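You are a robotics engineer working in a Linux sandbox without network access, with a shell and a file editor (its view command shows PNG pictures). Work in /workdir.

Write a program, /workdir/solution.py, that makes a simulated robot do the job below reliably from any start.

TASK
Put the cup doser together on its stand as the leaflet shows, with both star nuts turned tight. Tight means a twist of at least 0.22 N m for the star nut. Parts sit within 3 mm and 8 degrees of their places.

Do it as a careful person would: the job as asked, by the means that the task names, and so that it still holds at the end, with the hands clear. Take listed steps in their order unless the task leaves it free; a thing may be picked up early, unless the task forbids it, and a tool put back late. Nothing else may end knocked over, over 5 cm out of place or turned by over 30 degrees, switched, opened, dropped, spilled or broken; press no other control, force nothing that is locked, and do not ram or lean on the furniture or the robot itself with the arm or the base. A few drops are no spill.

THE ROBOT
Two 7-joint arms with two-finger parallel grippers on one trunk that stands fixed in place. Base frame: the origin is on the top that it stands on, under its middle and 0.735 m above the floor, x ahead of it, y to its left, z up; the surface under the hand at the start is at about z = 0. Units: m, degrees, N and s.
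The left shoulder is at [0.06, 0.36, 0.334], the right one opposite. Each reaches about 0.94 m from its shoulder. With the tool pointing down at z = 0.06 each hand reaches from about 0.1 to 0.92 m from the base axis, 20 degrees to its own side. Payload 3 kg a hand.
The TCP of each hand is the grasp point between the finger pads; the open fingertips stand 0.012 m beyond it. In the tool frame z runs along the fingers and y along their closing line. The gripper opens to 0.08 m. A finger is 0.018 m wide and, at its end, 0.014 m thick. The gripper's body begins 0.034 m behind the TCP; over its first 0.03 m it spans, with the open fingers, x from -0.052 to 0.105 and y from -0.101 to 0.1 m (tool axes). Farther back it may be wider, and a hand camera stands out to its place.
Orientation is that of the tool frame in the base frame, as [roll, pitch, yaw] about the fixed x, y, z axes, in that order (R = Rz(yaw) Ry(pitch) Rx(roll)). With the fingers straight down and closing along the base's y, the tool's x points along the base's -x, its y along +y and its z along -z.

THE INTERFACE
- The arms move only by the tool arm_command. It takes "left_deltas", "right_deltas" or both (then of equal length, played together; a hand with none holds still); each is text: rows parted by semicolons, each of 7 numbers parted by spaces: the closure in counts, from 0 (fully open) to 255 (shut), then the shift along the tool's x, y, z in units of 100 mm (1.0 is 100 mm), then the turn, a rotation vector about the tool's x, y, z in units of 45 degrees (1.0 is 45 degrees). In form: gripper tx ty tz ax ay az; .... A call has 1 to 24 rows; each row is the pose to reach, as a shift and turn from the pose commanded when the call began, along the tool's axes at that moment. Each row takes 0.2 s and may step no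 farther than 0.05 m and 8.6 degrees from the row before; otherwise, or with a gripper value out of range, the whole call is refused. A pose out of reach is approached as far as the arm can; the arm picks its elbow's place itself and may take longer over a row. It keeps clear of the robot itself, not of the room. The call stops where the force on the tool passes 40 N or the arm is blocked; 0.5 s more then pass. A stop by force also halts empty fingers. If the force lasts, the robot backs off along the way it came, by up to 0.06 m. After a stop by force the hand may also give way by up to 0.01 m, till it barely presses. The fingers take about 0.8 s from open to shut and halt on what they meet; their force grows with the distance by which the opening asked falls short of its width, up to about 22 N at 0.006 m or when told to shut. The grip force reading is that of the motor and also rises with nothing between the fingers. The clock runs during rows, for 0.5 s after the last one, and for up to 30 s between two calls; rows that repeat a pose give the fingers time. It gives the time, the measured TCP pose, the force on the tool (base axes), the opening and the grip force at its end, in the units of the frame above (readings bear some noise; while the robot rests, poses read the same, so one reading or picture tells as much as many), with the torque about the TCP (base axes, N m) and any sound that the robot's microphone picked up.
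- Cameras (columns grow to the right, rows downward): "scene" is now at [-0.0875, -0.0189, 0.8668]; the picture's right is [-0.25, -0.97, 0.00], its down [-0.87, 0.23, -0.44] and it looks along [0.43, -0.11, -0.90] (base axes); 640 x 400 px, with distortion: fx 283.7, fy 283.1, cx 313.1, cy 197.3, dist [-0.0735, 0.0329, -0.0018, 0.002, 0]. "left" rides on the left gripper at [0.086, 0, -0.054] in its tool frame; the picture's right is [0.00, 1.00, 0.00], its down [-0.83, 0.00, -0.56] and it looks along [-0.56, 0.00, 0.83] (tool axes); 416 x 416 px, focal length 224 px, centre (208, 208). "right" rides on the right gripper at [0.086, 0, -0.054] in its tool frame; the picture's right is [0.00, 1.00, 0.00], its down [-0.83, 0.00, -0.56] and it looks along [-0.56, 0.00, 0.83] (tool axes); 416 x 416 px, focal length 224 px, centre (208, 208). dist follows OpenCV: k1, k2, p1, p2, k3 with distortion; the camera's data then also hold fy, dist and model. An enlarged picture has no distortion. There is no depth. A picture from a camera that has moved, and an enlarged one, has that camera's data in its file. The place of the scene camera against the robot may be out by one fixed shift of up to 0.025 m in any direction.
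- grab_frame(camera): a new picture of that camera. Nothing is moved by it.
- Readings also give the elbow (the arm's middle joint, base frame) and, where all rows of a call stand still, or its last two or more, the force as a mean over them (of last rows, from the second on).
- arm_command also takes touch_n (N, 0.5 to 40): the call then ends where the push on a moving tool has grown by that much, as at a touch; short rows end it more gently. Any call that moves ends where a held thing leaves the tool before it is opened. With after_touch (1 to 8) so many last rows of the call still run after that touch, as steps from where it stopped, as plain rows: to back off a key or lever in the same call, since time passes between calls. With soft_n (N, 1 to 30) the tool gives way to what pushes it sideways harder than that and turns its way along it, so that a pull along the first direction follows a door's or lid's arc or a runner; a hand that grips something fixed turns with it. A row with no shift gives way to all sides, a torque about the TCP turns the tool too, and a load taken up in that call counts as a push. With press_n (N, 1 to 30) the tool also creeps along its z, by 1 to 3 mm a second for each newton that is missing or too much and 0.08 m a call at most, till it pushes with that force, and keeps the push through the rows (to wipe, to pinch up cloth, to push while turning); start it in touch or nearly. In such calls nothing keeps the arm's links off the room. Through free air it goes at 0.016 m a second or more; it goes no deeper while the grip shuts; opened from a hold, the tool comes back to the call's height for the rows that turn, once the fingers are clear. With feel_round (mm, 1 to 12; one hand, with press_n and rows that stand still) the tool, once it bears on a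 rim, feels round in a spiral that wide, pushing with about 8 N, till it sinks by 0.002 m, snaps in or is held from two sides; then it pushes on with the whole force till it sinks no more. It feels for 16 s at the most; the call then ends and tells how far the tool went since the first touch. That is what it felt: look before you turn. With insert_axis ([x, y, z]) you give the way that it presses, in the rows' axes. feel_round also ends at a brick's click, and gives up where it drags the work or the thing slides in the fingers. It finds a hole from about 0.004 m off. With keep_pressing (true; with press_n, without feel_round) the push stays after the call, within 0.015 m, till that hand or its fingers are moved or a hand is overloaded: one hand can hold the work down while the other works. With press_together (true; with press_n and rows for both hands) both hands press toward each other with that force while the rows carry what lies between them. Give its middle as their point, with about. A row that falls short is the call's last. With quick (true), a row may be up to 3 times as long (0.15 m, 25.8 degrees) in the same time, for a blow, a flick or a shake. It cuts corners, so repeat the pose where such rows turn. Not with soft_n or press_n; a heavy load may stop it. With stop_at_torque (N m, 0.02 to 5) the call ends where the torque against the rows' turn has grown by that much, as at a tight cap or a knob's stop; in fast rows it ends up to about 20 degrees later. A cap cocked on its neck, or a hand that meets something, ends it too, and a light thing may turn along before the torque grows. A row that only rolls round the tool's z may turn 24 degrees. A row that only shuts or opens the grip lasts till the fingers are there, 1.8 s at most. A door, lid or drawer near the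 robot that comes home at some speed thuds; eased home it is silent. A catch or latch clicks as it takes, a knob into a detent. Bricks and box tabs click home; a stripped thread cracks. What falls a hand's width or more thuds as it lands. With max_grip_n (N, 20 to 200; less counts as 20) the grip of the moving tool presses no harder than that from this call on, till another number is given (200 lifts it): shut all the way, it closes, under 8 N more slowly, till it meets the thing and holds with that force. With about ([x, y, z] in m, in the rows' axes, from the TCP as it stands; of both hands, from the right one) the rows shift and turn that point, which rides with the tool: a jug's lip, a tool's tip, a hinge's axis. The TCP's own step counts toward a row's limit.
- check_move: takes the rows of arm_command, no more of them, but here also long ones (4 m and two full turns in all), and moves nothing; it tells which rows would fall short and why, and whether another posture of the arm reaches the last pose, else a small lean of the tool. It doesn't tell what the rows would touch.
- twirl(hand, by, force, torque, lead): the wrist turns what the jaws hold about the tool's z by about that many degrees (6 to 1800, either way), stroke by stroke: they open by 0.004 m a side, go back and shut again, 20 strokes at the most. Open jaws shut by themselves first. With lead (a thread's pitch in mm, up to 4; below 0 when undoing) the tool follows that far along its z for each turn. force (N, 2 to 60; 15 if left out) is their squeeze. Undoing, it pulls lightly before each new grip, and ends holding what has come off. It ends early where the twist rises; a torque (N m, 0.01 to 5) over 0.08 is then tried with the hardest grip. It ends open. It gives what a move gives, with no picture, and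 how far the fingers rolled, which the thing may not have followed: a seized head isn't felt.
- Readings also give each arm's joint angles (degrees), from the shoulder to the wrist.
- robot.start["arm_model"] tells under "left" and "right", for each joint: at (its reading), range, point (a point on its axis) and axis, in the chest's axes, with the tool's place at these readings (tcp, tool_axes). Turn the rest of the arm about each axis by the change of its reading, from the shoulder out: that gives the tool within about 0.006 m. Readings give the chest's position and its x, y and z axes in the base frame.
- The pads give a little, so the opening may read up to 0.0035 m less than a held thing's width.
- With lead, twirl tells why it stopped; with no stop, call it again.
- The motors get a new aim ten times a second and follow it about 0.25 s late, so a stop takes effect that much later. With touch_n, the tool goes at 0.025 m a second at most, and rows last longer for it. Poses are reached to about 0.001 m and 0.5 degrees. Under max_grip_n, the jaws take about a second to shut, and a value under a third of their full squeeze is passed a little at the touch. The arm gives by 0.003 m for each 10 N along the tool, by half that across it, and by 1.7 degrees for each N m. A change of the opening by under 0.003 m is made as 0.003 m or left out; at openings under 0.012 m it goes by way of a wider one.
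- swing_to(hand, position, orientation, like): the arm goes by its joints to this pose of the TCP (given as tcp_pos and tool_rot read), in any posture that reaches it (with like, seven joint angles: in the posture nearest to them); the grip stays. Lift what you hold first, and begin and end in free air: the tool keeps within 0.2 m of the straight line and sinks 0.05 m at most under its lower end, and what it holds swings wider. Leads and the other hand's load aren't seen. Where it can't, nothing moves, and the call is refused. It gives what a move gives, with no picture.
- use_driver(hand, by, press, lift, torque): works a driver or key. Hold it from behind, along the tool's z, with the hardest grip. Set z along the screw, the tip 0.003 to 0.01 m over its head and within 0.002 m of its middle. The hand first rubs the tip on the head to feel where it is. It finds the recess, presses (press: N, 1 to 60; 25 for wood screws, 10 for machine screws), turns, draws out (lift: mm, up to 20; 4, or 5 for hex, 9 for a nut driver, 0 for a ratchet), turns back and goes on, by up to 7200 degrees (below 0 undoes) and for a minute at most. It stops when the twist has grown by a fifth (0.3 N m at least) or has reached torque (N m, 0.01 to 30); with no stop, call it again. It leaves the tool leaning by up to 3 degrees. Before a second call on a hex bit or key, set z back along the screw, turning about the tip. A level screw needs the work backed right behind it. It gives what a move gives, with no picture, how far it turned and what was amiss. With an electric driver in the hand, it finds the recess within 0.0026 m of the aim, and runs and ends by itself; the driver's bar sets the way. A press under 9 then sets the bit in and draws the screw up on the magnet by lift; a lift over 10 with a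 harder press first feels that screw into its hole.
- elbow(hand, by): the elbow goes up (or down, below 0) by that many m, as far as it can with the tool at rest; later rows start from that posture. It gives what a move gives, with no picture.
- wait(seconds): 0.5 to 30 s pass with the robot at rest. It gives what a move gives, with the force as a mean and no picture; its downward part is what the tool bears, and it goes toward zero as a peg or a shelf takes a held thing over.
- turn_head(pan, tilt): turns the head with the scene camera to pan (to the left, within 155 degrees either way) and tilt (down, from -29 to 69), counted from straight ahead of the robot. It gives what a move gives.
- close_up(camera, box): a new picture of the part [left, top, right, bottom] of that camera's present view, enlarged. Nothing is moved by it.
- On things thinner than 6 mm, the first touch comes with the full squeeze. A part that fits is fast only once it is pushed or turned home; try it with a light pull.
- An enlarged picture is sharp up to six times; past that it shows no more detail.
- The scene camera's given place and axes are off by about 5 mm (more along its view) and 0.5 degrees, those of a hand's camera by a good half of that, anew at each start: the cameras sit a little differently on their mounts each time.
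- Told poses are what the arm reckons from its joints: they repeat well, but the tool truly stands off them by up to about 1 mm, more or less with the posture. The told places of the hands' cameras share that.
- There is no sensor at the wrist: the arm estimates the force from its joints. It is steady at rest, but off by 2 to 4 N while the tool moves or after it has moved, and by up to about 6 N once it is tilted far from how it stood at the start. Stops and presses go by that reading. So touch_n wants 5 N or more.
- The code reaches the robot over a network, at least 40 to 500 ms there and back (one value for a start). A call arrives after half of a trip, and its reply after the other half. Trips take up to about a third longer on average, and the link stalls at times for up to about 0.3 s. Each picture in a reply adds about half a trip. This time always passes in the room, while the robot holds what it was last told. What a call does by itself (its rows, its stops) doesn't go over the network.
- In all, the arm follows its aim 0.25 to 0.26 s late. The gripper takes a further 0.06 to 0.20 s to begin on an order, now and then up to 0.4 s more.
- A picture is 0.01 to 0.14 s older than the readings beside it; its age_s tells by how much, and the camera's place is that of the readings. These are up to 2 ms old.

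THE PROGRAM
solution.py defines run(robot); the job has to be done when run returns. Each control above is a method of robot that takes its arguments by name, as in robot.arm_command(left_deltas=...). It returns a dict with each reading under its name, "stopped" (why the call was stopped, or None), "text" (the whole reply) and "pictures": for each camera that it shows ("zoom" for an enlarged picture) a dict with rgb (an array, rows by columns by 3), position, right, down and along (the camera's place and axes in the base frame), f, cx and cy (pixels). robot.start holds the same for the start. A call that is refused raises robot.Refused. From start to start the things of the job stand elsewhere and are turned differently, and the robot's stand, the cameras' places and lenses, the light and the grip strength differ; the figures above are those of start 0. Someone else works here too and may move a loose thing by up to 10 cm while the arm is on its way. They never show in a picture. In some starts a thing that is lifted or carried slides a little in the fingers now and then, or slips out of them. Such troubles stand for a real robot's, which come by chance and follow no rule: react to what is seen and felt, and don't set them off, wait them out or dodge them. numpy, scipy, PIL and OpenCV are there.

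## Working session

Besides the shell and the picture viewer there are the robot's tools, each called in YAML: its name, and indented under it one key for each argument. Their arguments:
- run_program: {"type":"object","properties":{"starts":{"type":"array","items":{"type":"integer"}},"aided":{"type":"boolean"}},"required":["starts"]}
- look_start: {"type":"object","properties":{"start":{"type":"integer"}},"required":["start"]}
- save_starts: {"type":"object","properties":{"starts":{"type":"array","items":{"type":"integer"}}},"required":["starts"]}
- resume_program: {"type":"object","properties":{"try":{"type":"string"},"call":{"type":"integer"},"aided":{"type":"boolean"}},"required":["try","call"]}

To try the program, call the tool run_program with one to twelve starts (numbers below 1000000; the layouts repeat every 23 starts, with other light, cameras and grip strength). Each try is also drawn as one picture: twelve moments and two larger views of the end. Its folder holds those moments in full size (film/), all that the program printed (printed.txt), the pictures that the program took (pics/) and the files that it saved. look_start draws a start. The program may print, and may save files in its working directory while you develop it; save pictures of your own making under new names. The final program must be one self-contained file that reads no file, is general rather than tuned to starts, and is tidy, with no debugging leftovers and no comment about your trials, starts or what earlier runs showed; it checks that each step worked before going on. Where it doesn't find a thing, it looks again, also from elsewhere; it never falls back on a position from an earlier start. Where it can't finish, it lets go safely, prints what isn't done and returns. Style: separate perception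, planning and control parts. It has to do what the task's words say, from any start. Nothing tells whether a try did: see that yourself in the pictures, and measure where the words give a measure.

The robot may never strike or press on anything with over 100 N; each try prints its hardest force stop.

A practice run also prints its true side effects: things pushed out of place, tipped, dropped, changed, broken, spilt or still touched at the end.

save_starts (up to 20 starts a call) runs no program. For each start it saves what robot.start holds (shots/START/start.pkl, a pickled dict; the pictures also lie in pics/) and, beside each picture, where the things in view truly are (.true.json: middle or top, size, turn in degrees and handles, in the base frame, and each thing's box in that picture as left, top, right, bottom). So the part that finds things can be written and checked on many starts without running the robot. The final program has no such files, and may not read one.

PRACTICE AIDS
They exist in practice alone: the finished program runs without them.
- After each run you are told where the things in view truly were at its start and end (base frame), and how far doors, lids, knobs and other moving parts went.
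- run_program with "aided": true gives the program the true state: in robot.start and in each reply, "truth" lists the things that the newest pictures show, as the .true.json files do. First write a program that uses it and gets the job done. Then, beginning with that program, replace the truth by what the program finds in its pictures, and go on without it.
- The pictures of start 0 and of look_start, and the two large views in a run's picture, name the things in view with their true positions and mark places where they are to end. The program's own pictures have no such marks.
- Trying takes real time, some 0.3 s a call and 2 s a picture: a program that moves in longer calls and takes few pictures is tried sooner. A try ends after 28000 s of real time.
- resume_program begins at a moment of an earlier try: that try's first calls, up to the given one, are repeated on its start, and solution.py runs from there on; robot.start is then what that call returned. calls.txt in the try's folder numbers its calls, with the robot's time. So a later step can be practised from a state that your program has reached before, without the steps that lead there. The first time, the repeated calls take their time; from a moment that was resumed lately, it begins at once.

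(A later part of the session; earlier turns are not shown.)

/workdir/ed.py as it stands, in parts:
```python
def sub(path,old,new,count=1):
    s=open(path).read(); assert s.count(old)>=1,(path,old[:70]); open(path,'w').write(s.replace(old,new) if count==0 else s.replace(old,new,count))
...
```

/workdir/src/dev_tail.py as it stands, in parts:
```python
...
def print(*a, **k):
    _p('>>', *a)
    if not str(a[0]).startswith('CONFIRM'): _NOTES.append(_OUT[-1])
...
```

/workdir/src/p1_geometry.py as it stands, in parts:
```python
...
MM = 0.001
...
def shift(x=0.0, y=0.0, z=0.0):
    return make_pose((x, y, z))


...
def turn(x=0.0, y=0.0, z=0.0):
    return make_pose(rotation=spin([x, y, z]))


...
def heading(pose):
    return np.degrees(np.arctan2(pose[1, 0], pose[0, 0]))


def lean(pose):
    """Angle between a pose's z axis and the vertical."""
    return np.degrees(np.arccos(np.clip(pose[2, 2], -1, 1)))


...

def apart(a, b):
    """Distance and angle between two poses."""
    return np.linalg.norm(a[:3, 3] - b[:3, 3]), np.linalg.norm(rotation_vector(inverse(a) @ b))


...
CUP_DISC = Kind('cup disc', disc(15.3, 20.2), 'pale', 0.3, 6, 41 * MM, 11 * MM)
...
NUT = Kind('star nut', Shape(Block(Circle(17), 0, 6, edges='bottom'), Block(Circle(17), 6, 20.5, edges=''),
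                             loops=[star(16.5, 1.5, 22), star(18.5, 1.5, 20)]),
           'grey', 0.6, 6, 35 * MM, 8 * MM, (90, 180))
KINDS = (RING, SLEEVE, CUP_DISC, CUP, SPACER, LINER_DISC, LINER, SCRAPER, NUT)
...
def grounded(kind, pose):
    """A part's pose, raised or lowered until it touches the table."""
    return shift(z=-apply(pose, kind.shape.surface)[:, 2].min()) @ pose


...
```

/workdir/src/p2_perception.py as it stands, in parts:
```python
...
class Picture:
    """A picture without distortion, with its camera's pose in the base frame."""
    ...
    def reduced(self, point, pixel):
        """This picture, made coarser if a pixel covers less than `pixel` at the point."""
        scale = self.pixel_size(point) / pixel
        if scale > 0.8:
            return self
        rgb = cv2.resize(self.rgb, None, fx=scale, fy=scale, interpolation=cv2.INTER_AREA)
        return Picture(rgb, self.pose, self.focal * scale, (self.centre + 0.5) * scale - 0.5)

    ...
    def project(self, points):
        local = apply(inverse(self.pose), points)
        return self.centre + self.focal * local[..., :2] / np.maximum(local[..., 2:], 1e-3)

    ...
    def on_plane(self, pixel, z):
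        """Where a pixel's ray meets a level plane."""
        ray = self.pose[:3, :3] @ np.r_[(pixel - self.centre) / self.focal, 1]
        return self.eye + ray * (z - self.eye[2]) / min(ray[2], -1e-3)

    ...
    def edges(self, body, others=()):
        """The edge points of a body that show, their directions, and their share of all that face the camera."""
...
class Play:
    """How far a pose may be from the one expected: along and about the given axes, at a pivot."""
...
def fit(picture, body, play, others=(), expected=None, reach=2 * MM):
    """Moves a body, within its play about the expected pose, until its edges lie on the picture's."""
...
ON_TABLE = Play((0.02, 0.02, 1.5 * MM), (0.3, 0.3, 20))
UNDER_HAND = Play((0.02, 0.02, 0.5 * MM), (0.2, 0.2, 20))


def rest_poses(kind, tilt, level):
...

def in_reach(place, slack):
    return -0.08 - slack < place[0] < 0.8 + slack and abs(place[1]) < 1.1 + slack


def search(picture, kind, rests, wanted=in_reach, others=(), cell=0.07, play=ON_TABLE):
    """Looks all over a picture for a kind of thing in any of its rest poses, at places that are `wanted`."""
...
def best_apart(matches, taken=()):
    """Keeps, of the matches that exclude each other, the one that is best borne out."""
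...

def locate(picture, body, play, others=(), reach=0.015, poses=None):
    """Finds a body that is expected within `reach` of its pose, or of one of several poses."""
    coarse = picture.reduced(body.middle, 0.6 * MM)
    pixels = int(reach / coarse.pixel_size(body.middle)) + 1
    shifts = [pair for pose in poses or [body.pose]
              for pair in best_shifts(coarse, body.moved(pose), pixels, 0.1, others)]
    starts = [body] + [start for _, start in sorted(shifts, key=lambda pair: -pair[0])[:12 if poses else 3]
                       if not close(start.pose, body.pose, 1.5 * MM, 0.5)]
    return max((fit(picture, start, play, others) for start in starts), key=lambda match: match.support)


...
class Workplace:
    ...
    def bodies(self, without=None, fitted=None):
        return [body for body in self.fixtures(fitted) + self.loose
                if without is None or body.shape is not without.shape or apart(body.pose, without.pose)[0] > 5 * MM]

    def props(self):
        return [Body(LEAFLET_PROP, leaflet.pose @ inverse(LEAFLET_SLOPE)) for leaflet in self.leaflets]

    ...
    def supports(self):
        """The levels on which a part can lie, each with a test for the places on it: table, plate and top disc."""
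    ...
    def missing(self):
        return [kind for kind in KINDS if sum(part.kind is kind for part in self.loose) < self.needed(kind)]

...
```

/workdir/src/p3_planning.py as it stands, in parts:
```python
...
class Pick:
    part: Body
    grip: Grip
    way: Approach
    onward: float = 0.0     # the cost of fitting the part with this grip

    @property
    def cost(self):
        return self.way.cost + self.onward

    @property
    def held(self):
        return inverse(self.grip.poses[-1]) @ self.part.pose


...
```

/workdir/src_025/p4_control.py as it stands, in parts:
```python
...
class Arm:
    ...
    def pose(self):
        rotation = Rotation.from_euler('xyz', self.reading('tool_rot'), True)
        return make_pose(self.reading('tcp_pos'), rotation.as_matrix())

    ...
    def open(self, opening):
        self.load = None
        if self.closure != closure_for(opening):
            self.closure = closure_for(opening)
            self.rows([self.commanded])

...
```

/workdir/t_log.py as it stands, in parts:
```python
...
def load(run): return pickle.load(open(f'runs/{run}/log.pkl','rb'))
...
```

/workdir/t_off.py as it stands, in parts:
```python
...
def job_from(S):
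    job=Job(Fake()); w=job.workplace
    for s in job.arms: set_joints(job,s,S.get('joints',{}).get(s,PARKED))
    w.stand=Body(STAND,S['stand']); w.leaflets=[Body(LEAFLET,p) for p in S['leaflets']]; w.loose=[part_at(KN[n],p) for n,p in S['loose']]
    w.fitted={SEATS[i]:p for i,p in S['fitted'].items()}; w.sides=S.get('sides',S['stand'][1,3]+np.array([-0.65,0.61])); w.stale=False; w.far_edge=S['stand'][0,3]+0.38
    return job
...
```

```bash
cd /workdir && cat t_off.py t4.py ed.py resume.py t_log.py; ls runs | tail -8; tail -40 runs/027_start22/dev.txt | cut -c1-220
```

```text
"""offline harness: job_from(state) builds a Job with a fake robot"""
import sys,time,pickle,glob
src=''.join(open(f).read() for f in sorted(glob.glob('/workdir/src/p[1-9]_*.py'))); exec(src)
np.set_printoptions(precision=3,suppress=True,linewidth=190)
KN={k.name:k for k in KINDS}
def set_joints(job,side,q):
    p=Chain(side).forward(np.array(q,float))[0]; r=job.link.readings
    r[side+'_tcp_pos']=p[:3,3].tolist(); r[side+'_tool_rot']=Rotation.from_matrix(p[:3,:3]).as_euler('xyz',True).tolist(); r[side+'_joint angles']=list(q)
class Fake:
    start={f'{s}_{k}':v for s in('left','right') for k,v in dict(tcp_pos=[0,0,0],tool_rot=[0,0,0],width=0.08).items()}
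def job_from(S):
    job=Job(Fake()); w=job.workplace
    for s in job.arms: set_joints(job,s,S.get('joints',{}).get(s,PARKED))
    w.stand=Body(STAND,S['stand']); w.leaflets=[Body(LEAFLET,p) for p in S['leaflets']]; w.loose=[part_at(KN[n],p) for n,p in S['loose']]
    w.fitted={SEATS[i]:p for i,p in S['fitted'].items()}; w.sides=S.get('sides',S['stand'][1,3]+np.array([-0.65,0.61])); w.stale=False; w.far_edge=S['stand'][0,3]+0.38
    return job
def states(run): return pickle.load(open(f'/workdir/runs/{run}/log.pkl','rb'))['states']
exec(open('t_off.py').read())
L=pickle.load(open('runs/025_start15/log.pkl','rb')); S=L['states']; job=job_from(S[min(S)]); w=job.workplace
def pic_of(i):
    p=L['pics'][i]; return Picture(cv2.imdecode(p['jpg'],1),p['pose'],p['focal'],p['centre'])
for st in L['stocks'][:9]:
    w.loose=[part_at(KN[n],p) for n,p in st['before'] if n in KN]
    if st is L['stocks'][0]: w.loose=[]
    t=time.time(); pics=[pic_of(i) for i in st['pics']]
    new=[]
    for b in w.discover(pics): w.add(b,False); new.append((b.kind.name,b.middle[:2].round(3).tolist()))
    print(st['pics'],[n for n in new if 'dosing' in n[0] or 'nut' in n[0]],len(new),round(time.time()-t))
def sub(path,old,new,count=1):
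    s=open(path).read(); assert s.count(old)>=1,(path,old[:70]); open(path,'w').write(s.replace(old,new) if count==0 else s.replace(old,new,count))
def between(path,start,end,new):
    s=open(path).read(); a=s.index(start); b=s.index(end,a) if end else len(s); open(path,'w').write(s[:a]+new+s[b:])
p1,p2,p3,p4,p5=[f'/workdir/src/{n}.py' for n in ('p1_geometry','p2_perception','p3_planning','p4_control','p5_task')]
dev='/workdir/src/dev_tail.py'
import sys,pickle
S=pickle.load(open(f'runs/{sys.argv[1]}/log.pkl','rb'))['states']
c=[call for call,s in S.items() if s['seat']==int(sys.argv[2])]
call=c[int(sys.argv[3]) if len(sys.argv)>3 else 0]
pickle.dump(S[call],open('resume.pkl','wb')); print('call',call,'t',S[call]['t'],'of',c)
"""usage: t_log.py RUN out.png pic... : draws logged fits on logged pictures"""
import sys,pickle
exec(open('t_det.py').read().split("if __name__")[0])
KN={k.name:k for k in KINDS}
def body_of(name,pose):
    if isinstance(name,tuple): return Body(Shape(*hand_shape(round(name[1],3)).blocks[:7]),pose)
    if name in KN: return part_at(KN[name],pose)
    return Body({'stand':STAND,'leaflet':LEAFLET,'trunk':TRUNK}[name],pose)
def load(run): return pickle.load(open(f'runs/{run}/log.pkl','rb'))
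def pic_of(L,i):
    p=L['pics'][i]; return Picture(cv2.imdecode(p['jpg'],1),p['pose'],p['focal'],p['centre'])
if __name__=='__main__':
    L=load(sys.argv[1]); ims=[]
    for a in sys.argv[3:]:
        raw=a.endswith('r'); i=int(a.rstrip('r')); pic=pic_of(L,i); im=pic.rgb.copy()
        last={}
        for f in L['fits']:
            if f['pic']==i: last[(str(f['name']),tuple(f['start'][:3,3].round(2)))]=f
        if not raw:
          for f in last.values():
            P,_,_=pic.edges(body_of(f['name'],f['pose']),[body_of(*o) for o in f['others']])
            for u in pic.project(P): cv2.circle(im,tuple((u*8).astype(int)),6,(255,0,255),-1,cv2.LINE_AA,3)
        cv2.putText(im,a,(5,20),0,0.7,(255,255,0),2)
        ims.append(im)
    cols=min(len(ims),2 if len(ims)<=4 else 3); w=max(i.shape[1] for i in ims)
    grid(sys.argv[2],ims,cols,min(1,1700/(cols*w)))
025_start17
026_start15
027_start18
027_start19
027_start20
027_start21
027_start22
027_start38
[352]   swung True right 2 [  39.1  -19.6   32.5  156.8   16.3   41.  -122.2] dq [-32.  -3.  34.  -0.  17.   1. -12.] elbow off 0.061 err 0.0005 0.25
[354]   discover [75] 1 [] missing ['cup disc'] cpu 2
[354]   discover [75] 3 [] missing ['cup disc'] cpu 4
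[357]   swung True right 1 [-49.7   6.5 -42.8  94.9   4.4  80.3  -3. ] dq [ 40.   2. -43.  -0.   4.   0.  -3.] elbow off 0.019 err 0.0020 0.14
[365]   swung True left 1 [ 78.3   4.6   3.8 132.2  -0.3  43.6 -67.7] dq [-5. -0.  5. -0. -0.  1.  0.] elbow off 0.002 err 0.0014 0.30
[367]   discover [76] 1 [] missing ['cup disc'] cpu 3
[367]   discover [76] 3 [] missing ['cup disc'] cpu 3
[374]   swung True left 1 [-83.6   5.2  -6.7  94.8   1.   80.3  -0.7] dq [ 6.  0. -7. -0.  1.  0. -1.] elbow off 0.003 err 0.0013 0.49
[382]   swung True right 1 [ 77.8   4.7   4.1 132.2  -0.6  43.2 -67.5] dq [-5.  0.  5. -0. -1.  0.  0.] elbow off 0.003 err 0.0020 0.25
[384]   discover [77] 1 [] missing ['cup disc'] cpu 3
[384]   discover [77] 3 [] missing ['cup disc'] cpu 2
[390]   swung True right 1 [-31.2  15.    1.2 112.1   9.8  70.6  25.3] dq [-0. -0.  0.  0. -0. -0.  0.] elbow off 0.000 err 0.0006 0.28
[392]   discover [78] 1 [] missing ['cup disc'] cpu 1
[392]   discover [78] 3 [] missing ['cup disc'] cpu 1
[400]   swung True right 4 [-59.8   5.8 -32.   95.2   3.2  79.8  -2. ] dq [ 30.   1. -32.   0.   3.  -0.  -2.] elbow off 0.013 err 0.0012 0.24
[408]   swung True left 3 [-30.4   6.8  26.6 124.   -4.5  69.9  -1.1] dq [-26.   1.  26.   0.  -3.   0.   2.] elbow off 0.015 err 0.0009 0.10
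[410]   discover [79] 1 [] missing ['cup disc'] cpu 2
[410]   discover [79] 3 [] missing ['cup disc'] cpu 2
[417]   swung True left 3 [-68.7   5.3 -22.5  95.1   2.2  80.2  -1.2] dq [ 21.   0. -22.   0.   2.   0.  -1.] elbow off 0.009 err 0.0009 0.33
[424]   swung True right 1 [ 60.9  12.2   4.3 121.8  -1.7  46.  -23.8] dq [-2. -0.  2.  0. -1.  0.  1.] elbow off 0.002 err 0.0012 0.33
[426]   discover [80] 1 [] missing ['cup disc'] cpu 3
[426]   discover [80] 3 [] missing ['cup disc'] cpu 3
[428]   swung True right 1 [ 55.6  -3.    1.  135.6  -1.2  67.4  -2.6] dq [ 17.   0. -17.   0.  -1.   0.   1.] elbow off 0.005 err 0.0004 0.19
[430]   discover [81] 1 [] missing ['cup disc'] cpu 5
[430]   discover [81] 3 [] missing ['cup disc'] cpu 8
[433]   swung True right 1 [  39.9   -4.7  -19.3  146.8   -4.9   52.5 -185.5] dq [ 31.  -0. -31.  -0.  -3.   0.   2.] elbow off 0.014 err 0.0007 0.16
[435]   discover [82] 1 [] missing ['cup disc'] cpu 4
[435]   discover [82] 3 [] missing ['cup disc'] cpu 7
[438]   swung True right 1 [ 69.9  41.7 -26.1  79.5  19.3  63.2  10.8] dq [ 18.   3. -25.  -1.  19.   2. -10.] elbow off 0.051 err 0.0007 0.17
[440]   discover [83] 1 [] missing ['cup disc'] cpu 3
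[440]   discover [83] 3 [] missing ['cup disc'] cpu 3
[444]   swung True right 1 [ 55.6  35.  -31.   86.6  26.2  82.4  18.5] dq [ 25.   4. -31.  -1.  16.   3. -10.] elbow off 0.061 err 0.0009 0.23
[446]   discover [84] 1 [] missing ['cup disc'] cpu 5
[446]   discover [84] 3 [] missing ['cup disc'] cpu 7
[454]   swung True right 4 [ 46.2  17.7 -40.8 113.8   3.6  70.9 -26.8] dq [ 37.   4. -39.   0.  11.  -0.  -8.] elbow off 0.052 err 0.0005 0.28
[456]   discover [85] 1 [] missing ['cup disc'] cpu 4
[456]   discover [85] 3 [] missing ['cup disc'] cpu 5
[456] >> Not finished: no cup disc was found. Still to be fitted: cup disc, dosing cup, dosing cup, dosing cup, dosing cup, dosing cup, dosing cup, dose spacer, liner disc, cup liner, cup liner, cup liner, cup liner, cup
[463]   swung True right 2 [-84.    5.1  -6.3  94.8   0.7  80.2  -0.5] dq [ 6.  0. -6. -0.  1.  0. -0.] elbow off 0.003 err 0.0009 0.24
[464] END real 1080 cpu 357
```

```bash
cd /workdir && cp -r src src_027 && cat > e1.py <<'EOF'
from ed import *
sub(p1, '''def apart(a, b):
    """Distance and angle between two poses."""''', '''def tipping(direction, angle):
    """The turn that tips the vertical by an angle toward a heading."""
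    return turn(z=direction) @ turn(y=angle) @ turn(z=-direction)


def apart(a, b):
    """Distance and angle between two poses."""''')
sub(p2, '''UNDER_HAND = Play((0.02, 0.02, 0.5 * MM), (0.2, 0.2, 20))
''', '''UNDER_HAND = Play((0.02, 0.02, 0.5 * MM), (0.2, 0.2, 20))
ASKEW = Play((0.02, 0.02, 0.01), (10, 10, 20))
''')
sub(p2, '''def in_reach(place, slack):''', '''def askew_poses(kind, level):
    """The poses on a level, above the origin, in which a part could lean on something."""
    steepest = 180 if kind.tumbles else 39 if kind.symmetry else 91
    twists = np.arange(0, 360 / kind.symmetry, 20 if kind is NUT else 10) if kind.symmetry else [0]
    return [shift(z=level) @ grounded(kind, tipping(direction, angle) @ turn(z=twist))
            for angle in range(0, steepest + 1, 13) for twist in twists
            for direction in np.linspace(0, 360, 1 + int(27 * np.sin(np.radians(angle))), endpoint=False)]


def in_reach(place, slack):''')
sub(p2, '''def locate(picture, body, play''', '''def find_askew(picture, others, kind, supports):
    """Looks for a kind of part in any attitude and at any height above the supports. It may cover smaller things."""
    others = [body for body in others if body.shape.radius > kind.shape.radius / 2]
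    coarse = picture.reduced(picture.on_plane(picture.centre, 0), kind.shape.radius / 30)
    matches = [fit(picture, rough.body, ASKEW, others, reach=3 * MM) for level, wanted in supports
               for rough in search(coarse, kind, askew_poses(kind, level), wanted, others, 0.12, ASKEW)]
    return best_apart([match for match in matches if match.sure], others)


def locate(picture, body, play''')
EOF
python3 e1.py && cat > t5.py <<'EOF'
exec(open('t_off.py').read())
L=pickle.load(open('runs/027_start22/log.pkl','rb')); S=L['states']; job=job_from(S[166]); w=job.workplace
def pic_of(i):
    p=L['pics'][i]; return Picture(cv2.imdecode(p['jpg'],1),p['pose'],p['focal'],p['centre'])
print(w.missing(), pic_of(51).size, pic_of(51).focal)
for i in (51,59,62,61):
    t=time.time(); pic=pic_of(i)
    for m in find_askew(pic, w.bodies()+w.props(), CUP_DISC, w.supports()):
        print(i, m.body.middle, round(lean(m.body.pose),1), 'sup %.2f shown %.2f col %.2f'%(m.support,m.shown,m.colour))
    print(i, L['pics'][i]['cam'], 'time', round(time.time()-t))
EOF
python3 t5.py 2>&1 | cut -c1-200
```

```text
[Kind(name='cup disc', shape=<__main__.Shape object at 0x7f08705ed650>, colour='pale', share=0.3, symmetry=6, width=0.041, overlap=0.011, tumbles=(), push_fit=False)] [416 416] 224.4
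51 [0.467 0.054 0.021] 6.5 sup 0.81 shown 1.00 col 0.83
51 [ 0.551 -0.333  0.057] 37.7 sup 0.73 shown 0.60 col 0.74
51 left time 28
59 [0.583 0.503 0.03 ] 29.3 sup 0.91 shown 1.00 col 1.00
59 [0.527 0.499 0.032] 29.1 sup 0.88 shown 1.00 col 1.00
59 [0.467 0.054 0.023] 5.7 sup 0.90 shown 0.46 col 0.79
59 [0.644 0.475 0.046] 29.4 sup 0.75 shown 0.72 col 1.00
59 [0.155 0.476 0.045] 29.1 sup 0.67 shown 0.89 col 0.60
59 [0.248 0.449 0.046] 31.1 sup 0.65 shown 1.00 col 0.59
59 [0.352 0.449 0.046] 31.2 sup 0.64 shown 1.00 col 0.68
59 right time 15
62 [0.605 0.488 0.046] 34.6 sup 0.85 shown 1.00 col 0.89
62 [0.467 0.055 0.021] 5.2 sup 0.89 shown 0.52 col 0.79
62 [0.521 0.482 0.05 ] 34.5 sup 0.77 shown 0.80 col 0.65
62 [0.714 0.485 0.06 ] 37.9 sup 0.63 shown 1.00 col 0.37
62 [0.661 0.466 0.062] 34.6 sup 0.57 shown 1.00 col 0.85
62 right time 12
61 [ 0.199 -0.301  0.048] 27.6 sup 0.48 shown 1.00 col 0.40
61 right time 25
```

```bash
cd /workdir && git status >/dev/null 2>&1; grep -c find_askew src/p2_perception.py; cat > t5.py <<'EOF'
exec(open('t_off.py').read())
L=pickle.load(open('runs/027_start22/log.pkl','rb')); S=L['states']; job=job_from(S[166]); w=job.workplace
def pic_of(i):
    p=L['pics'][i]; return Picture(cv2.imdecode(p['jpg'],1),p['pose'],p['focal'],p['centre'])
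ims=[]
for i in (51,59,62,61):
    t=time.time(); pic=pic_of(i); im=cv2.resize(pic.rgb,None,fx=1.5,fy=1.5)
    for m in find_askew(pic, w.bodies()+w.props(), CUP_DISC, w.supports()):
        d=m.body.middle-pic.eye
        print(i, m.body.middle, round(lean(m.body.pose),1), 'sup %.2f shown %.2f col %.2f'%(m.support,m.shown,m.colour), 'dist %.2f'%np.linalg.norm(d), 'view %.0f'%np.degrees(np.arccos(-d@m.body.pose[:3,2]/np.linalg.norm(d))))
        for u in pic.project(pic.edges(m.body)[0]): cv2.circle(im,tuple(((u+.5)*1.5*8).astype(int)),5,(255,0,255),-1,cv2.LINE_AA,3)
    ims.append(im)
cv2.imwrite('v.png', np.vstack([np.hstack(ims[:2]),np.hstack(ims[2:])])[...,::-1])
EOF
python3 t5.py 2>&1 | cut -c1-200
```

```text
1
51 [0.467 0.054 0.021] 6.5 sup 0.81 shown 1.00 col 0.83 dist 0.30 view 13
51 [ 0.551 -0.333  0.057] 37.7 sup 0.73 shown 0.60 col 0.74 dist 0.52 view 91
59 [0.583 0.503 0.03 ] 29.3 sup 0.91 shown 1.00 col 1.00 dist 0.57 view 91
59 [0.527 0.499 0.032] 29.1 sup 0.88 shown 1.00 col 1.00 dist 0.54 view 91
59 [0.467 0.054 0.023] 5.7 sup 0.90 shown 0.46 col 0.79 dist 0.29 view 36
59 [0.644 0.475 0.046] 29.4 sup 0.75 shown 0.72 col 1.00 dist 0.58 view 91
59 [0.155 0.476 0.045] 29.1 sup 0.67 shown 0.89 col 0.60 dist 0.49 view 91
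59 [0.248 0.449 0.046] 31.1 sup 0.65 shown 1.00 col 0.59 dist 0.44 view 91
59 [0.352 0.449 0.046] 31.2 sup 0.64 shown 1.00 col 0.68 dist 0.44 view 91
62 [0.605 0.488 0.046] 34.6 sup 0.85 shown 1.00 col 0.89 dist 0.43 view 91
62 [0.467 0.055 0.021] 5.2 sup 0.89 shown 0.52 col 0.79 dist 0.26 view 19
62 [0.521 0.482 0.05 ] 34.5 sup 0.77 shown 0.80 col 0.65 dist 0.40 view 91
62 [0.714 0.485 0.06 ] 37.9 sup 0.63 shown 1.00 col 0.37 dist 0.47 view 91
62 [0.661 0.466 0.062] 34.6 sup 0.57 shown 1.00 col 0.85 dist 0.43 view 91
61 [ 0.199 -0.301  0.048] 27.6 sup 0.48 shown 1.00 col 0.40 dist 0.37 view 91
```

View /workdir/v.png

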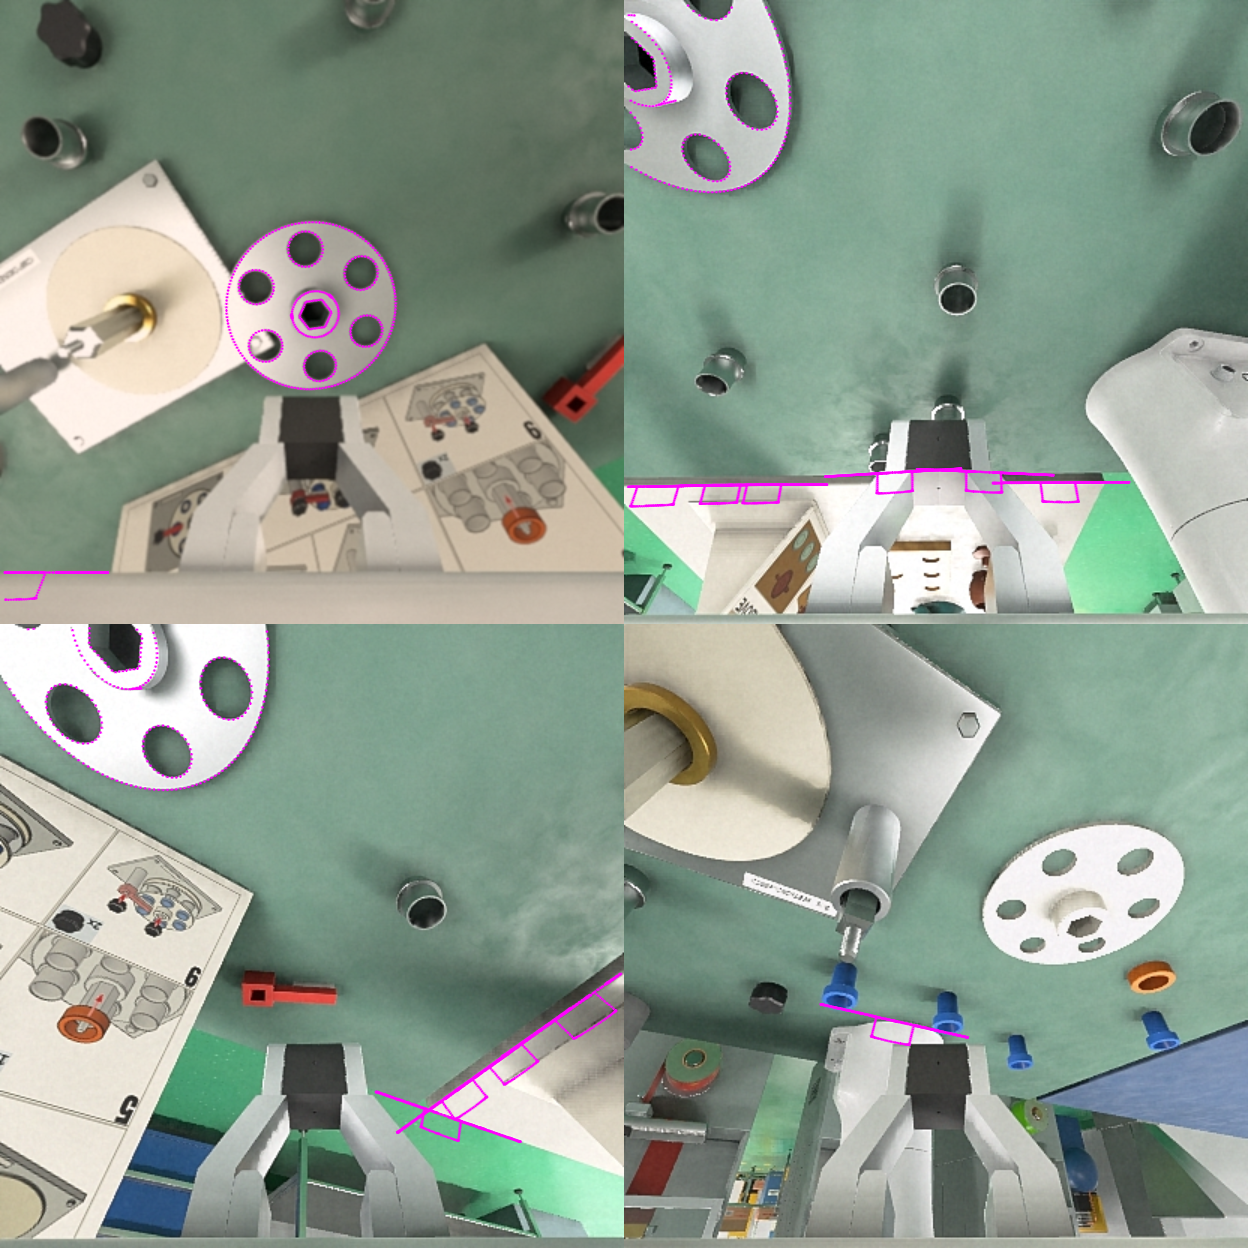

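```bash
cd /workdir && cat > e2.py <<'EOF'
from ed import *
sub(p2, '''    @property
    def merit(self):''', '''    @property
    def edge_on(self):
        """Whether the model is seen so flat that any straight edge would bear it out."""
        normals = self.picture.normals(*self.picture.edges(self.body)[:2])
        return abs(np.mean((normals @ [1, 1j]) ** 2)) > 0.7

    @property
    def merit(self):''')
sub(p2, "    return best_apart([match for match in matches if match.sure], others)\n",
        "    return best_apart([match for match in matches if match.sure and not match.edge_on], others)\n")
EOF
python3 e2.py && cat > t6.py <<'EOF'
"""false positives of the askew search: t6.py RUN CALL pics..."""
exec(open('t_off.py').read())
run=sys.argv[1]; L=pickle.load(open(f'runs/{run}/log.pkl','rb')); S=L['states']; job=job_from(S[int(sys.argv[2])]); w=job.workplace
def pic_of(i):
    p=L['pics'][i]; return Picture(cv2.imdecode(p['jpg'],1),p['pose'],p['focal'],p['centre'])
out=[]
for i in map(int,sys.argv[3:]):
    pic=pic_of(i); rec=L['pics'][i]; side=rec['cam']
    r=next(c[2] for c in L['calls'][:rec['call']][::-1] if 'left_tcp_pos' in c[2])
    job.link.readings=r; hiding=[job.arms[side].fingers]; ts=[]
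    for kind in KINDS:
        t=time.time()
        for m in find_askew(pic, w.bodies()+w.props()+hiding, kind, w.supports()):
            print(i, kind.name, m.body.middle, round(lean(m.body.pose)), 'sup %.2f shown %.2f col %.2f'%(m.support,m.shown,m.colour), 'dist %.2f'%np.linalg.norm(m.body.middle-pic.eye), 'outl',m.outlined, flush=True)
            out.append((i,kind.name,m.body.pose))
        ts.append(round(time.time()-t))
    print(i,'times',ts,flush=True)
pickle.dump(out,open(f'fp_{run}_{sys.argv[3]}.pkl','wb'))
EOF
(OMP_NUM_THREADS=1 timeout 560 python3 t6.py 027_start22 166 51 59 62 > a.txt 2>&1 &) ; OMP_NUM_THREADS=1 timeout 560 python3 t6.py 027_start22 166 61 54 57 > b.txt 2>&1; sleep 5; cat a.txt b.txt | cut -c1-150
```

```text
51 thrust ring [ 0.473 -0.001  0.021] 22 sup 0.51 shown 0.97 col 0.08 dist 0.31 outl True
51 post sleeve [0.22  0.012 0.052] 142 sup 0.62 shown 0.97 col 0.96 dist 0.33 outl True
51 post sleeve [0.414 0.076 0.032] 8 sup 0.62 shown 1.00 col 0.44 dist 0.28 outl True
51 post sleeve [0.463 0.053 0.043] 157 sup 0.62 shown 1.00 col 0.32 dist 0.28 outl True
51 post sleeve [0.456 0.107 0.031] 12 sup 0.66 shown 1.00 col 0.14 dist 0.29 outl True
51 post sleeve [0.502 0.087 0.031] 22 sup 0.63 shown 1.00 col 0.07 dist 0.30 outl True
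51 post sleeve [0.616 0.22  0.028] 99 sup 0.56 shown 1.00 col 0.22 dist 0.38 outl True
51 post sleeve [ 0.443  0.088 -0.015] 92 sup 0.53 shown 1.00 col 0.00 dist 0.33 outl True
51 post sleeve [0.515 0.052 0.041] 149 sup 0.45 shown 0.92 col 0.19 dist 0.30 outl True
51 post sleeve [0.48  0.006 0.048] 144 sup 0.47 shown 1.00 col 0.08 dist 0.29 outl True
51 cup disc [0.467 0.054 0.021] 7 sup 0.81 shown 0.97 col 0.83 dist 0.30 outl True
51 dosing cup [0.516 0.031 0.019] 25 sup 0.58 shown 0.98 col 0.33 dist 0.32 outl True
51 dosing cup [0.422 0.022 0.021] 11 sup 0.54 shown 1.00 col 0.44 dist 0.30 outl True
51 dosing cup [0.415 0.075 0.019] 177 sup 0.53 shown 1.00 col 0.41 dist 0.29 outl True
51 dosing cup [0.467 0.057 0.031] 157 sup 0.45 shown 1.00 col 0.33 dist 0.29 outl True
51 dose spacer [ 0.362 -0.003  0.032] 70 sup 0.51 shown 0.94 col 0.31 dist 0.30 outl True
51 dose spacer [ 0.426 -0.007  0.032] 69 sup 0.47 shown 1.00 col 0.31 dist 0.30 outl True
51 liner disc [0.467 0.054 0.021] 6 sup 0.64 shown 0.97 col 0.83 dist 0.30 outl True
51 star nut [ 0.427  0.005 -0.042] 161 sup 0.91 shown 0.63 col 0.94 dist 0.37 outl True
51 star nut [ 0.419  0.071 -0.046] 175 sup 0.89 shown 1.00 col 0.89 dist 0.36 outl True
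51 star nut [0.21 0.01 0.04] 138 sup 0.61 shown 0.86 col 0.95 dist 0.34 outl True
51 star nut [0.469 0.055 0.026] 162 sup 0.56 shown 1.00 col 0.99 dist 0.30 outl True
51 star nut [0.518 0.031 0.003] 177 sup 0.54 shown 1.00 col 0.86 dist 0.34 outl True
51 times [23, 32, 29, 35, 25, 27, 0, 17, 220]
59 post sleeve [0.455 0.053 0.053] 29 sup 0.74 shown 0.62 col 0.53 dist 0.26 outl True
59 post sleeve [0.062 0.207 0.029] 119 sup 0.59 shown 0.70 col 0.95 dist 0.36 outl True
59 post sleeve [0.402 0.074 0.033] 22 sup 0.50 shown 1.00 col 0.33 dist 0.25 outl True
59 post sleeve [0.448 0.109 0.036] 32 sup 0.51 shown 1.00 col 0.17 dist 0.27 outl True
59 post sleeve [0.481 0.265 0.051] 140 sup 0.42 shown 0.99 col 0.37 dist 0.34 outl True
59 post sleeve [0.186 0.38  0.049] 29 sup 0.46 shown 1.00 col 0.07 dist 0.40 outl True
59 post sleeve [0.106 0.509 0.028] 56 sup 0.32 shown 1.00 col 0.16 dist 0.54 outl False
59 cup disc [0.467 0.054 0.023] 6 sup 0.90 shown 0.46 col 0.79 dist 0.29 outl True
59 cup disc [0.491 0.421 0.066] 36 sup 0.44 shown 1.00 col 0.56 dist 0.45 outl True
59 liner disc [0.466 0.055 0.023] 6 sup 0.72 shown 0.45 col 0.79 dist 0.29 outl True
59 liner disc [0.383 0.403 0.058] 42 sup 0.61 shown 0.38 col 0.39 dist 0.40 outl True
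61 post sleeve [ 0.05  -0.231  0.028] 89 sup 0.60 shown 1.00 col 0.90 dist 0.50 outl True
61 post sleeve [ 0.174 -0.178  0.035] 61 sup 0.60 shown 1.00 col 0.96 dist 0.38 outl True
61 post sleeve [-0.019 -0.723  0.042] 19 sup 0.66 shown 0.76 col 0.08 dist 0.78 outl True
61 post sleeve [ 0.145 -0.457  0.023] 77 sup 0.70 shown 0.51 col 0.14 dist 0.50 outl True
61 post sleeve [ 0.069 -0.718  0.044] 20 sup 0.55 shown 1.00 col 0.43 dist 0.72 outl True
61 post sleeve [ 0.135 -0.209  0.036] 19 sup 0.49 shown 1.00 col 0.53 dist 0.41 outl True
61 post sleeve [-0.06  -0.094  0.043] 160 sup 0.53 shown 1.00 col 0.26 dist 0.60 outl True
61 post sleeve [-0.08  -0.061  0.036] 19 sup 0.53 shown 0.91 col 0.05 dist 0.63 outl True
61 post sleeve [ 0.017 -0.725  0.041] 160 sup 0.51 shown 0.98 col 0.14 dist 0.76 outl True
61 post sleeve [-0.068 -0.248  0.018] 90 sup 0.48 shown 0.99 col 0.11 dist 0.61 outl True
61 post sleeve [ 0.155 -0.671  0.042] 161 sup 0.44 shown 1.00 col 0.08 dist 0.63 outl True
61 dose spacer [ 0.375 -0.488  0.025] 51 sup 0.50 shown 1.00 col 0.76 dist 0.38 outl True
61 cup liner [ 0.045 -0.734  0.019] 155 sup 0.55 shown 1.00 col 0.63 dist 0.75 outl True
61 cup liner [ 0.244 -0.33   0.039] 36 sup 0.50 shown 1.00 col 0.55 dist 0.35 outl True
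61 star nut [ 0.144 -0.177  0.02 ] 64 sup 0.45 shown 1.00 col 0.98 dist 0.41 outl True
61 times [10, 31, 25, 26, 5, 24, 11, 5, 169]
54 post sleeve [0.035 0.06  0.038] 36 sup 0.59 shown 0.86 col 0.94 dist 0.34 outl True
54 post sleeve [ 0.032 -0.192  0.039] 130 sup 0.46 shown 1.00 col 0.70 dist 0.39 outl True
54 post sleeve [0.036 0.092 0.039] 36 sup 0.46 shown 1.00 col 0.80 dist 0.35 outl True
54 post sleeve [ 0.061 -0.19   0.034] 130 sup 0.45 shown 1.00 col 0.37 dist 0.37 outl True
54 post sleeve [-0.051 -0.223  0.043] 29 sup 0.48 shown 1.00 col 0.16 dist 0.46 outl True
54 post sleeve [-0.063  0.258  0.038] 28 sup 0.48 shown 1.00 col 0.10 dist 0.49 outl True
54 post sleeve [-0.059 -0.153  0.039] 152 sup 0.46 shown 1.00 col 0.13 dist 0.44 outl True
54 post sleeve [-0.062  0.198  0.038] 29 sup 0.46 shown 1.00 col 0.12 dist 0.46 outl True
54 post sleeve [ 0.217 -0.003  0.033] 67 sup 0.36 shown 1.00 col 0.36 dist 0.24 outl False
54 dosing cup [-0.017 -0.261  0.03 ] 52 sup 0.33 shown 0.93 col 0.38 dist 0.46 outl False
54 dose spacer [ 0.296 -0.024  0.056] 87 sup 0.48 shown 1.00 col 0.28 dist 0.21 outl True
54 star nut [ 0.14  -0.159  0.034] 136 sup 0.70 shown 1.00 col 0.96 dist 0.31 outl True
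54 star nut [0.197 0.002 0.034] 157 sup 0.66 shown 1.00 col 0.96 dist 0.25 outl True
54 star nut [0.062 0.266 0.023] 142 sup 0.54 shown 0.93 col 1.00 dist 0.42 outl True
54 times [7, 20, 17, 17, 7, 17, 2, 0, 84]
57 post sleeve [ 0.545 -0.695  0.033] 124 sup 0.47 shown 0.88 col 0.18 dist 0.32 outl True
57 post sleeve [ 0.441 -0.695  0.033] 56 sup 0.47 shown 1.00 col 0.15 dist 0.32 outl True
57 post sleeve [ 0.482 -0.699  0.027] 56 sup 0.47 shown 1.00 col 0.15 dist 0.32 outl True
57 post sleeve [ 0.41  -0.695  0.033] 124 sup 0.46 shown 1.00 col 0.18 dist 0.33 outl True
57 post sleeve [ 0.508 -0.693  0.035] 56 sup 0.46 shown 1.00 col 0.16 dist 0.31 outl True
57 post sleeve [ 0.361 -0.698  0.029] 124 sup 0.44 shown 1.00 col 0.19 dist 0.35 outl True
57 dosing cup [ 0.539 -0.707  0.044] 124 sup 0.54 shown 0.89 col 0.32 dist 0.31 outl True
57 dosing cup [ 0.381 -0.706  0.046] 124 sup 0.52 shown 1.00 col 0.33 dist 0.33 outl True
57 dosing cup [ 0.457 -0.707  0.044] 124 sup 0.53 shown 1.00 col 0.27 dist 0.32 outl True
57 dosing cup [ 0.411 -0.707  0.045] 124 sup 0.52 shown 1.00 col 0.30 dist 0.33 outl True
57 dosing cup [ 0.496 -0.725  0.017] 124 sup 0.51 shown 1.00 col 0.28 dist 0.34 outl True
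57 dosing cup [ 0.336 -0.73   0.01 ] 123 sup 0.44 shown 1.00 col 0.34 dist 0.39 outl True
```

```bash
cd /workdir && pkill -f t6.py; cat > t_slips.py <<'EOF'
import glob,pickle,re,numpy as np,os
for d in sorted(glob.glob('runs/0[12]*_start*')):
    if not os.path.exists(d+'/log.pkl') or not os.path.exists(d+'/dev.txt'): continue
    txt=open(d+'/dev.txt').read()
    if 'slipped' not in txt and 'beside its seat' not in txt: continue
    L=pickle.load(open(d+'/log.pkl','rb')); calls=L['calls']
    lines=txt.split('\n')
    for k,l in enumerate(lines):
        if '>>' in l and 'slipped' in l:
            n=int(re.match(r'\[(\d+)\]',l).group(1))
            g=next(x for x in lines[:k][::-1] if '] grip ' in x); side=g.split()[2]
            mv=[c for c in calls[:n] if side+'_tcp_pos' in c[2] and c[0] not in('check_move','close_up')]
            w=[c[2][side+'_width'] for c in mv]
            j=len(mv)-1
            while j>0 and w[j-1]<0.02: j-=1
            s=j-1
            while s>0 and abs(w[s-1]-w[j-1])<0.003: s-=1
            f=lambda c:np.round(c[2][side+'_tcp_pos'],2).tolist()
            nxt=next((x for x in lines[k:] if 'discover' in x and '[]' not in x.split('missing')[0]),'')
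            print(d[5:],l.split('the ')[1].split(' slipped')[0],'| calls since grip',j-s,'t %.1f-%.1f'%(mv[j-1][2]['t']-mv[s][2]['t'],mv[j][2]['t']-mv[s][2]['t']),f(mv[j-1]),f(mv[j]),'|',re.sub(r'.*?\] \d ','',nxt.split('missing')[0].split('discover')[-1])[:90])
EOF
python3 t_slips.py | cut -c1-220
```

```text
020_start7 star nut | calls since grip 3 t 33.9-35.6 [0.39, 0.29, 0.11] [0.39, 0.29, 0.09] |  [290, 291, 292, 293, 294, 295, 296, 297] ['star nut [0.394, 0.295]', 'star nut [0.084, 0.
021_start3 dosing cup | calls since grip 2 t 2.1-7.6 [0.29, 0.56, 0.11] [0.41, 0.28, 0.16] |  [79, 80, 81, 82, 83, 84, 85, 86] ['liner disc [0.293, -0.254]', 'cup liner [0.505, -0.345
022_start7 dosing cup | calls since grip 4 t 6.1-8.6 [0.33, 0.29, 0.13] [0.33, 0.29, 0.08] |  [73, 74, 75, 76, 77, 78, 79, 80] ['dosing cup [0.301, 0.254] lean 99'] 
023_start2 thrust ring | calls since grip 1 t 0.0-2.1 [0.3, 0.39, 0.02] [0.32, 0.38, 0.11] | ['thrust ring [0.319, 0.365]'] 
023_start2 dosing cup | calls since grip 1 t 0.0-1.7 [0.57, 0.21, 0.04] [0.57, 0.21, 0.1] | ['dosing cup [0.387, 0.329]', 'dosing cup [0.567, 0.207]'] 
023_start2 liner disc | calls since grip 1 t 0.0-1.6 [0.39, -0.32, 0.03] [0.39, -0.32, 0.09] | ['liner disc [0.39, -0.317]'] 
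023_start3 dosing cup | calls since grip 2 t 2.1-4.8 [0.29, 0.56, 0.11] [0.37, 0.47, 0.13] | ['dosing cup [0.366, -0.063] lean 99'] 
024_start10 dosing cup | calls since grip 1 t 0.0-2.0 [0.39, 0.33, 0.04] [0.39, 0.33, 0.1] | ['dosing cup [0.342, 0.316] lean 99'] 
024_start10 cup liner | calls since grip 1 t 0.0-2.3 [0.19, -0.53, 0.04] [0.21, -0.56, 0.11] | ['cup liner [0.195, -0.592] lean 80'] 
024_start3 post sleeve | calls since grip 1 t 0.0-1.5 [0.37, -0.12, 0.07] [0.37, -0.12, 0.13] | ['post sleeve [0.374, -0.122]'] 
024_start3 dosing cup | calls since grip 1 t 0.0-2.1 [0.17, 0.15, 0.04] [0.17, 0.14, 0.11] | ['dosing cup [0.336, 0.538] lean 99', 'dosing cup [0.337, -0.535] lean 99'] 
024_start3 dosing cup | calls since grip 2 t 2.0-5.3 [0.29, 0.56, 0.12] [0.43, 0.2, 0.17] | ['dosing cup [0.477, 0.203] lean 99'] 
024_start3 cup liner | calls since grip 2 t 1.8-3.6 [0.51, -0.34, 0.11] [0.5, -0.29, 0.13] | ['cup liner [0.486, -0.357] lean 80'] 
024_start3 cup liner | calls since grip 4 t 7.4-10.1 [0.42, -0.23, 0.2] [0.4, -0.09, 0.23] | ['cup liner [0.452, -0.249] lean 80'] 
024_start3 star nut | calls since grip 1 t 0.0-1.5 [0.21, 0.22, 0.02] [0.21, 0.22, 0.09] | ['star nut [0.212, 0.218]'] 
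025_start13 cup liner | calls since grip 1 t 0.0-1.9 [0.31, -0.64, 0.04] [0.31, -0.64, 0.12] | ['cup liner [0.306, -0.671] lean 80'] 
025_start13 scraper | calls since grip 1 t 0.0-1.9 [0.21, -0.12, 0.02] [0.21, -0.12, 0.1] | ['scraper [0.186, -0.063]'] 
025_start13 scraper | calls since grip 1 t 0.0-2.0 [0.22, -0.06, 0.02] [0.22, -0.06, 0.11] | ['scraper [0.17, -0.063]'] 
025_start15 dosing cup | calls since grip 2 t 2.3-4.3 [0.53, 0.38, 0.11] [0.54, 0.3, 0.13] | ['dosing cup [0.536, 0.362]'] 
025_start16 dosing cup | calls since grip 1 t 0.0-2.1 [0.57, 0.32, 0.04] [0.57, 0.32, 0.12] | ['dosing cup [0.524, 0.287] lean 99'] 
027_start22 cup disc | calls since grip 1 t 0.0-2.0 [0.44, 0.16, 0.03] [0.44, 0.16, 0.1] | ['cup disc [0.442, 0.158]'] 
027_start22 cup disc | calls since grip 2 t 2.5-5.7 [0.49, 0.19, 0.12] [0.47, 0.05, 0.17] | 
```

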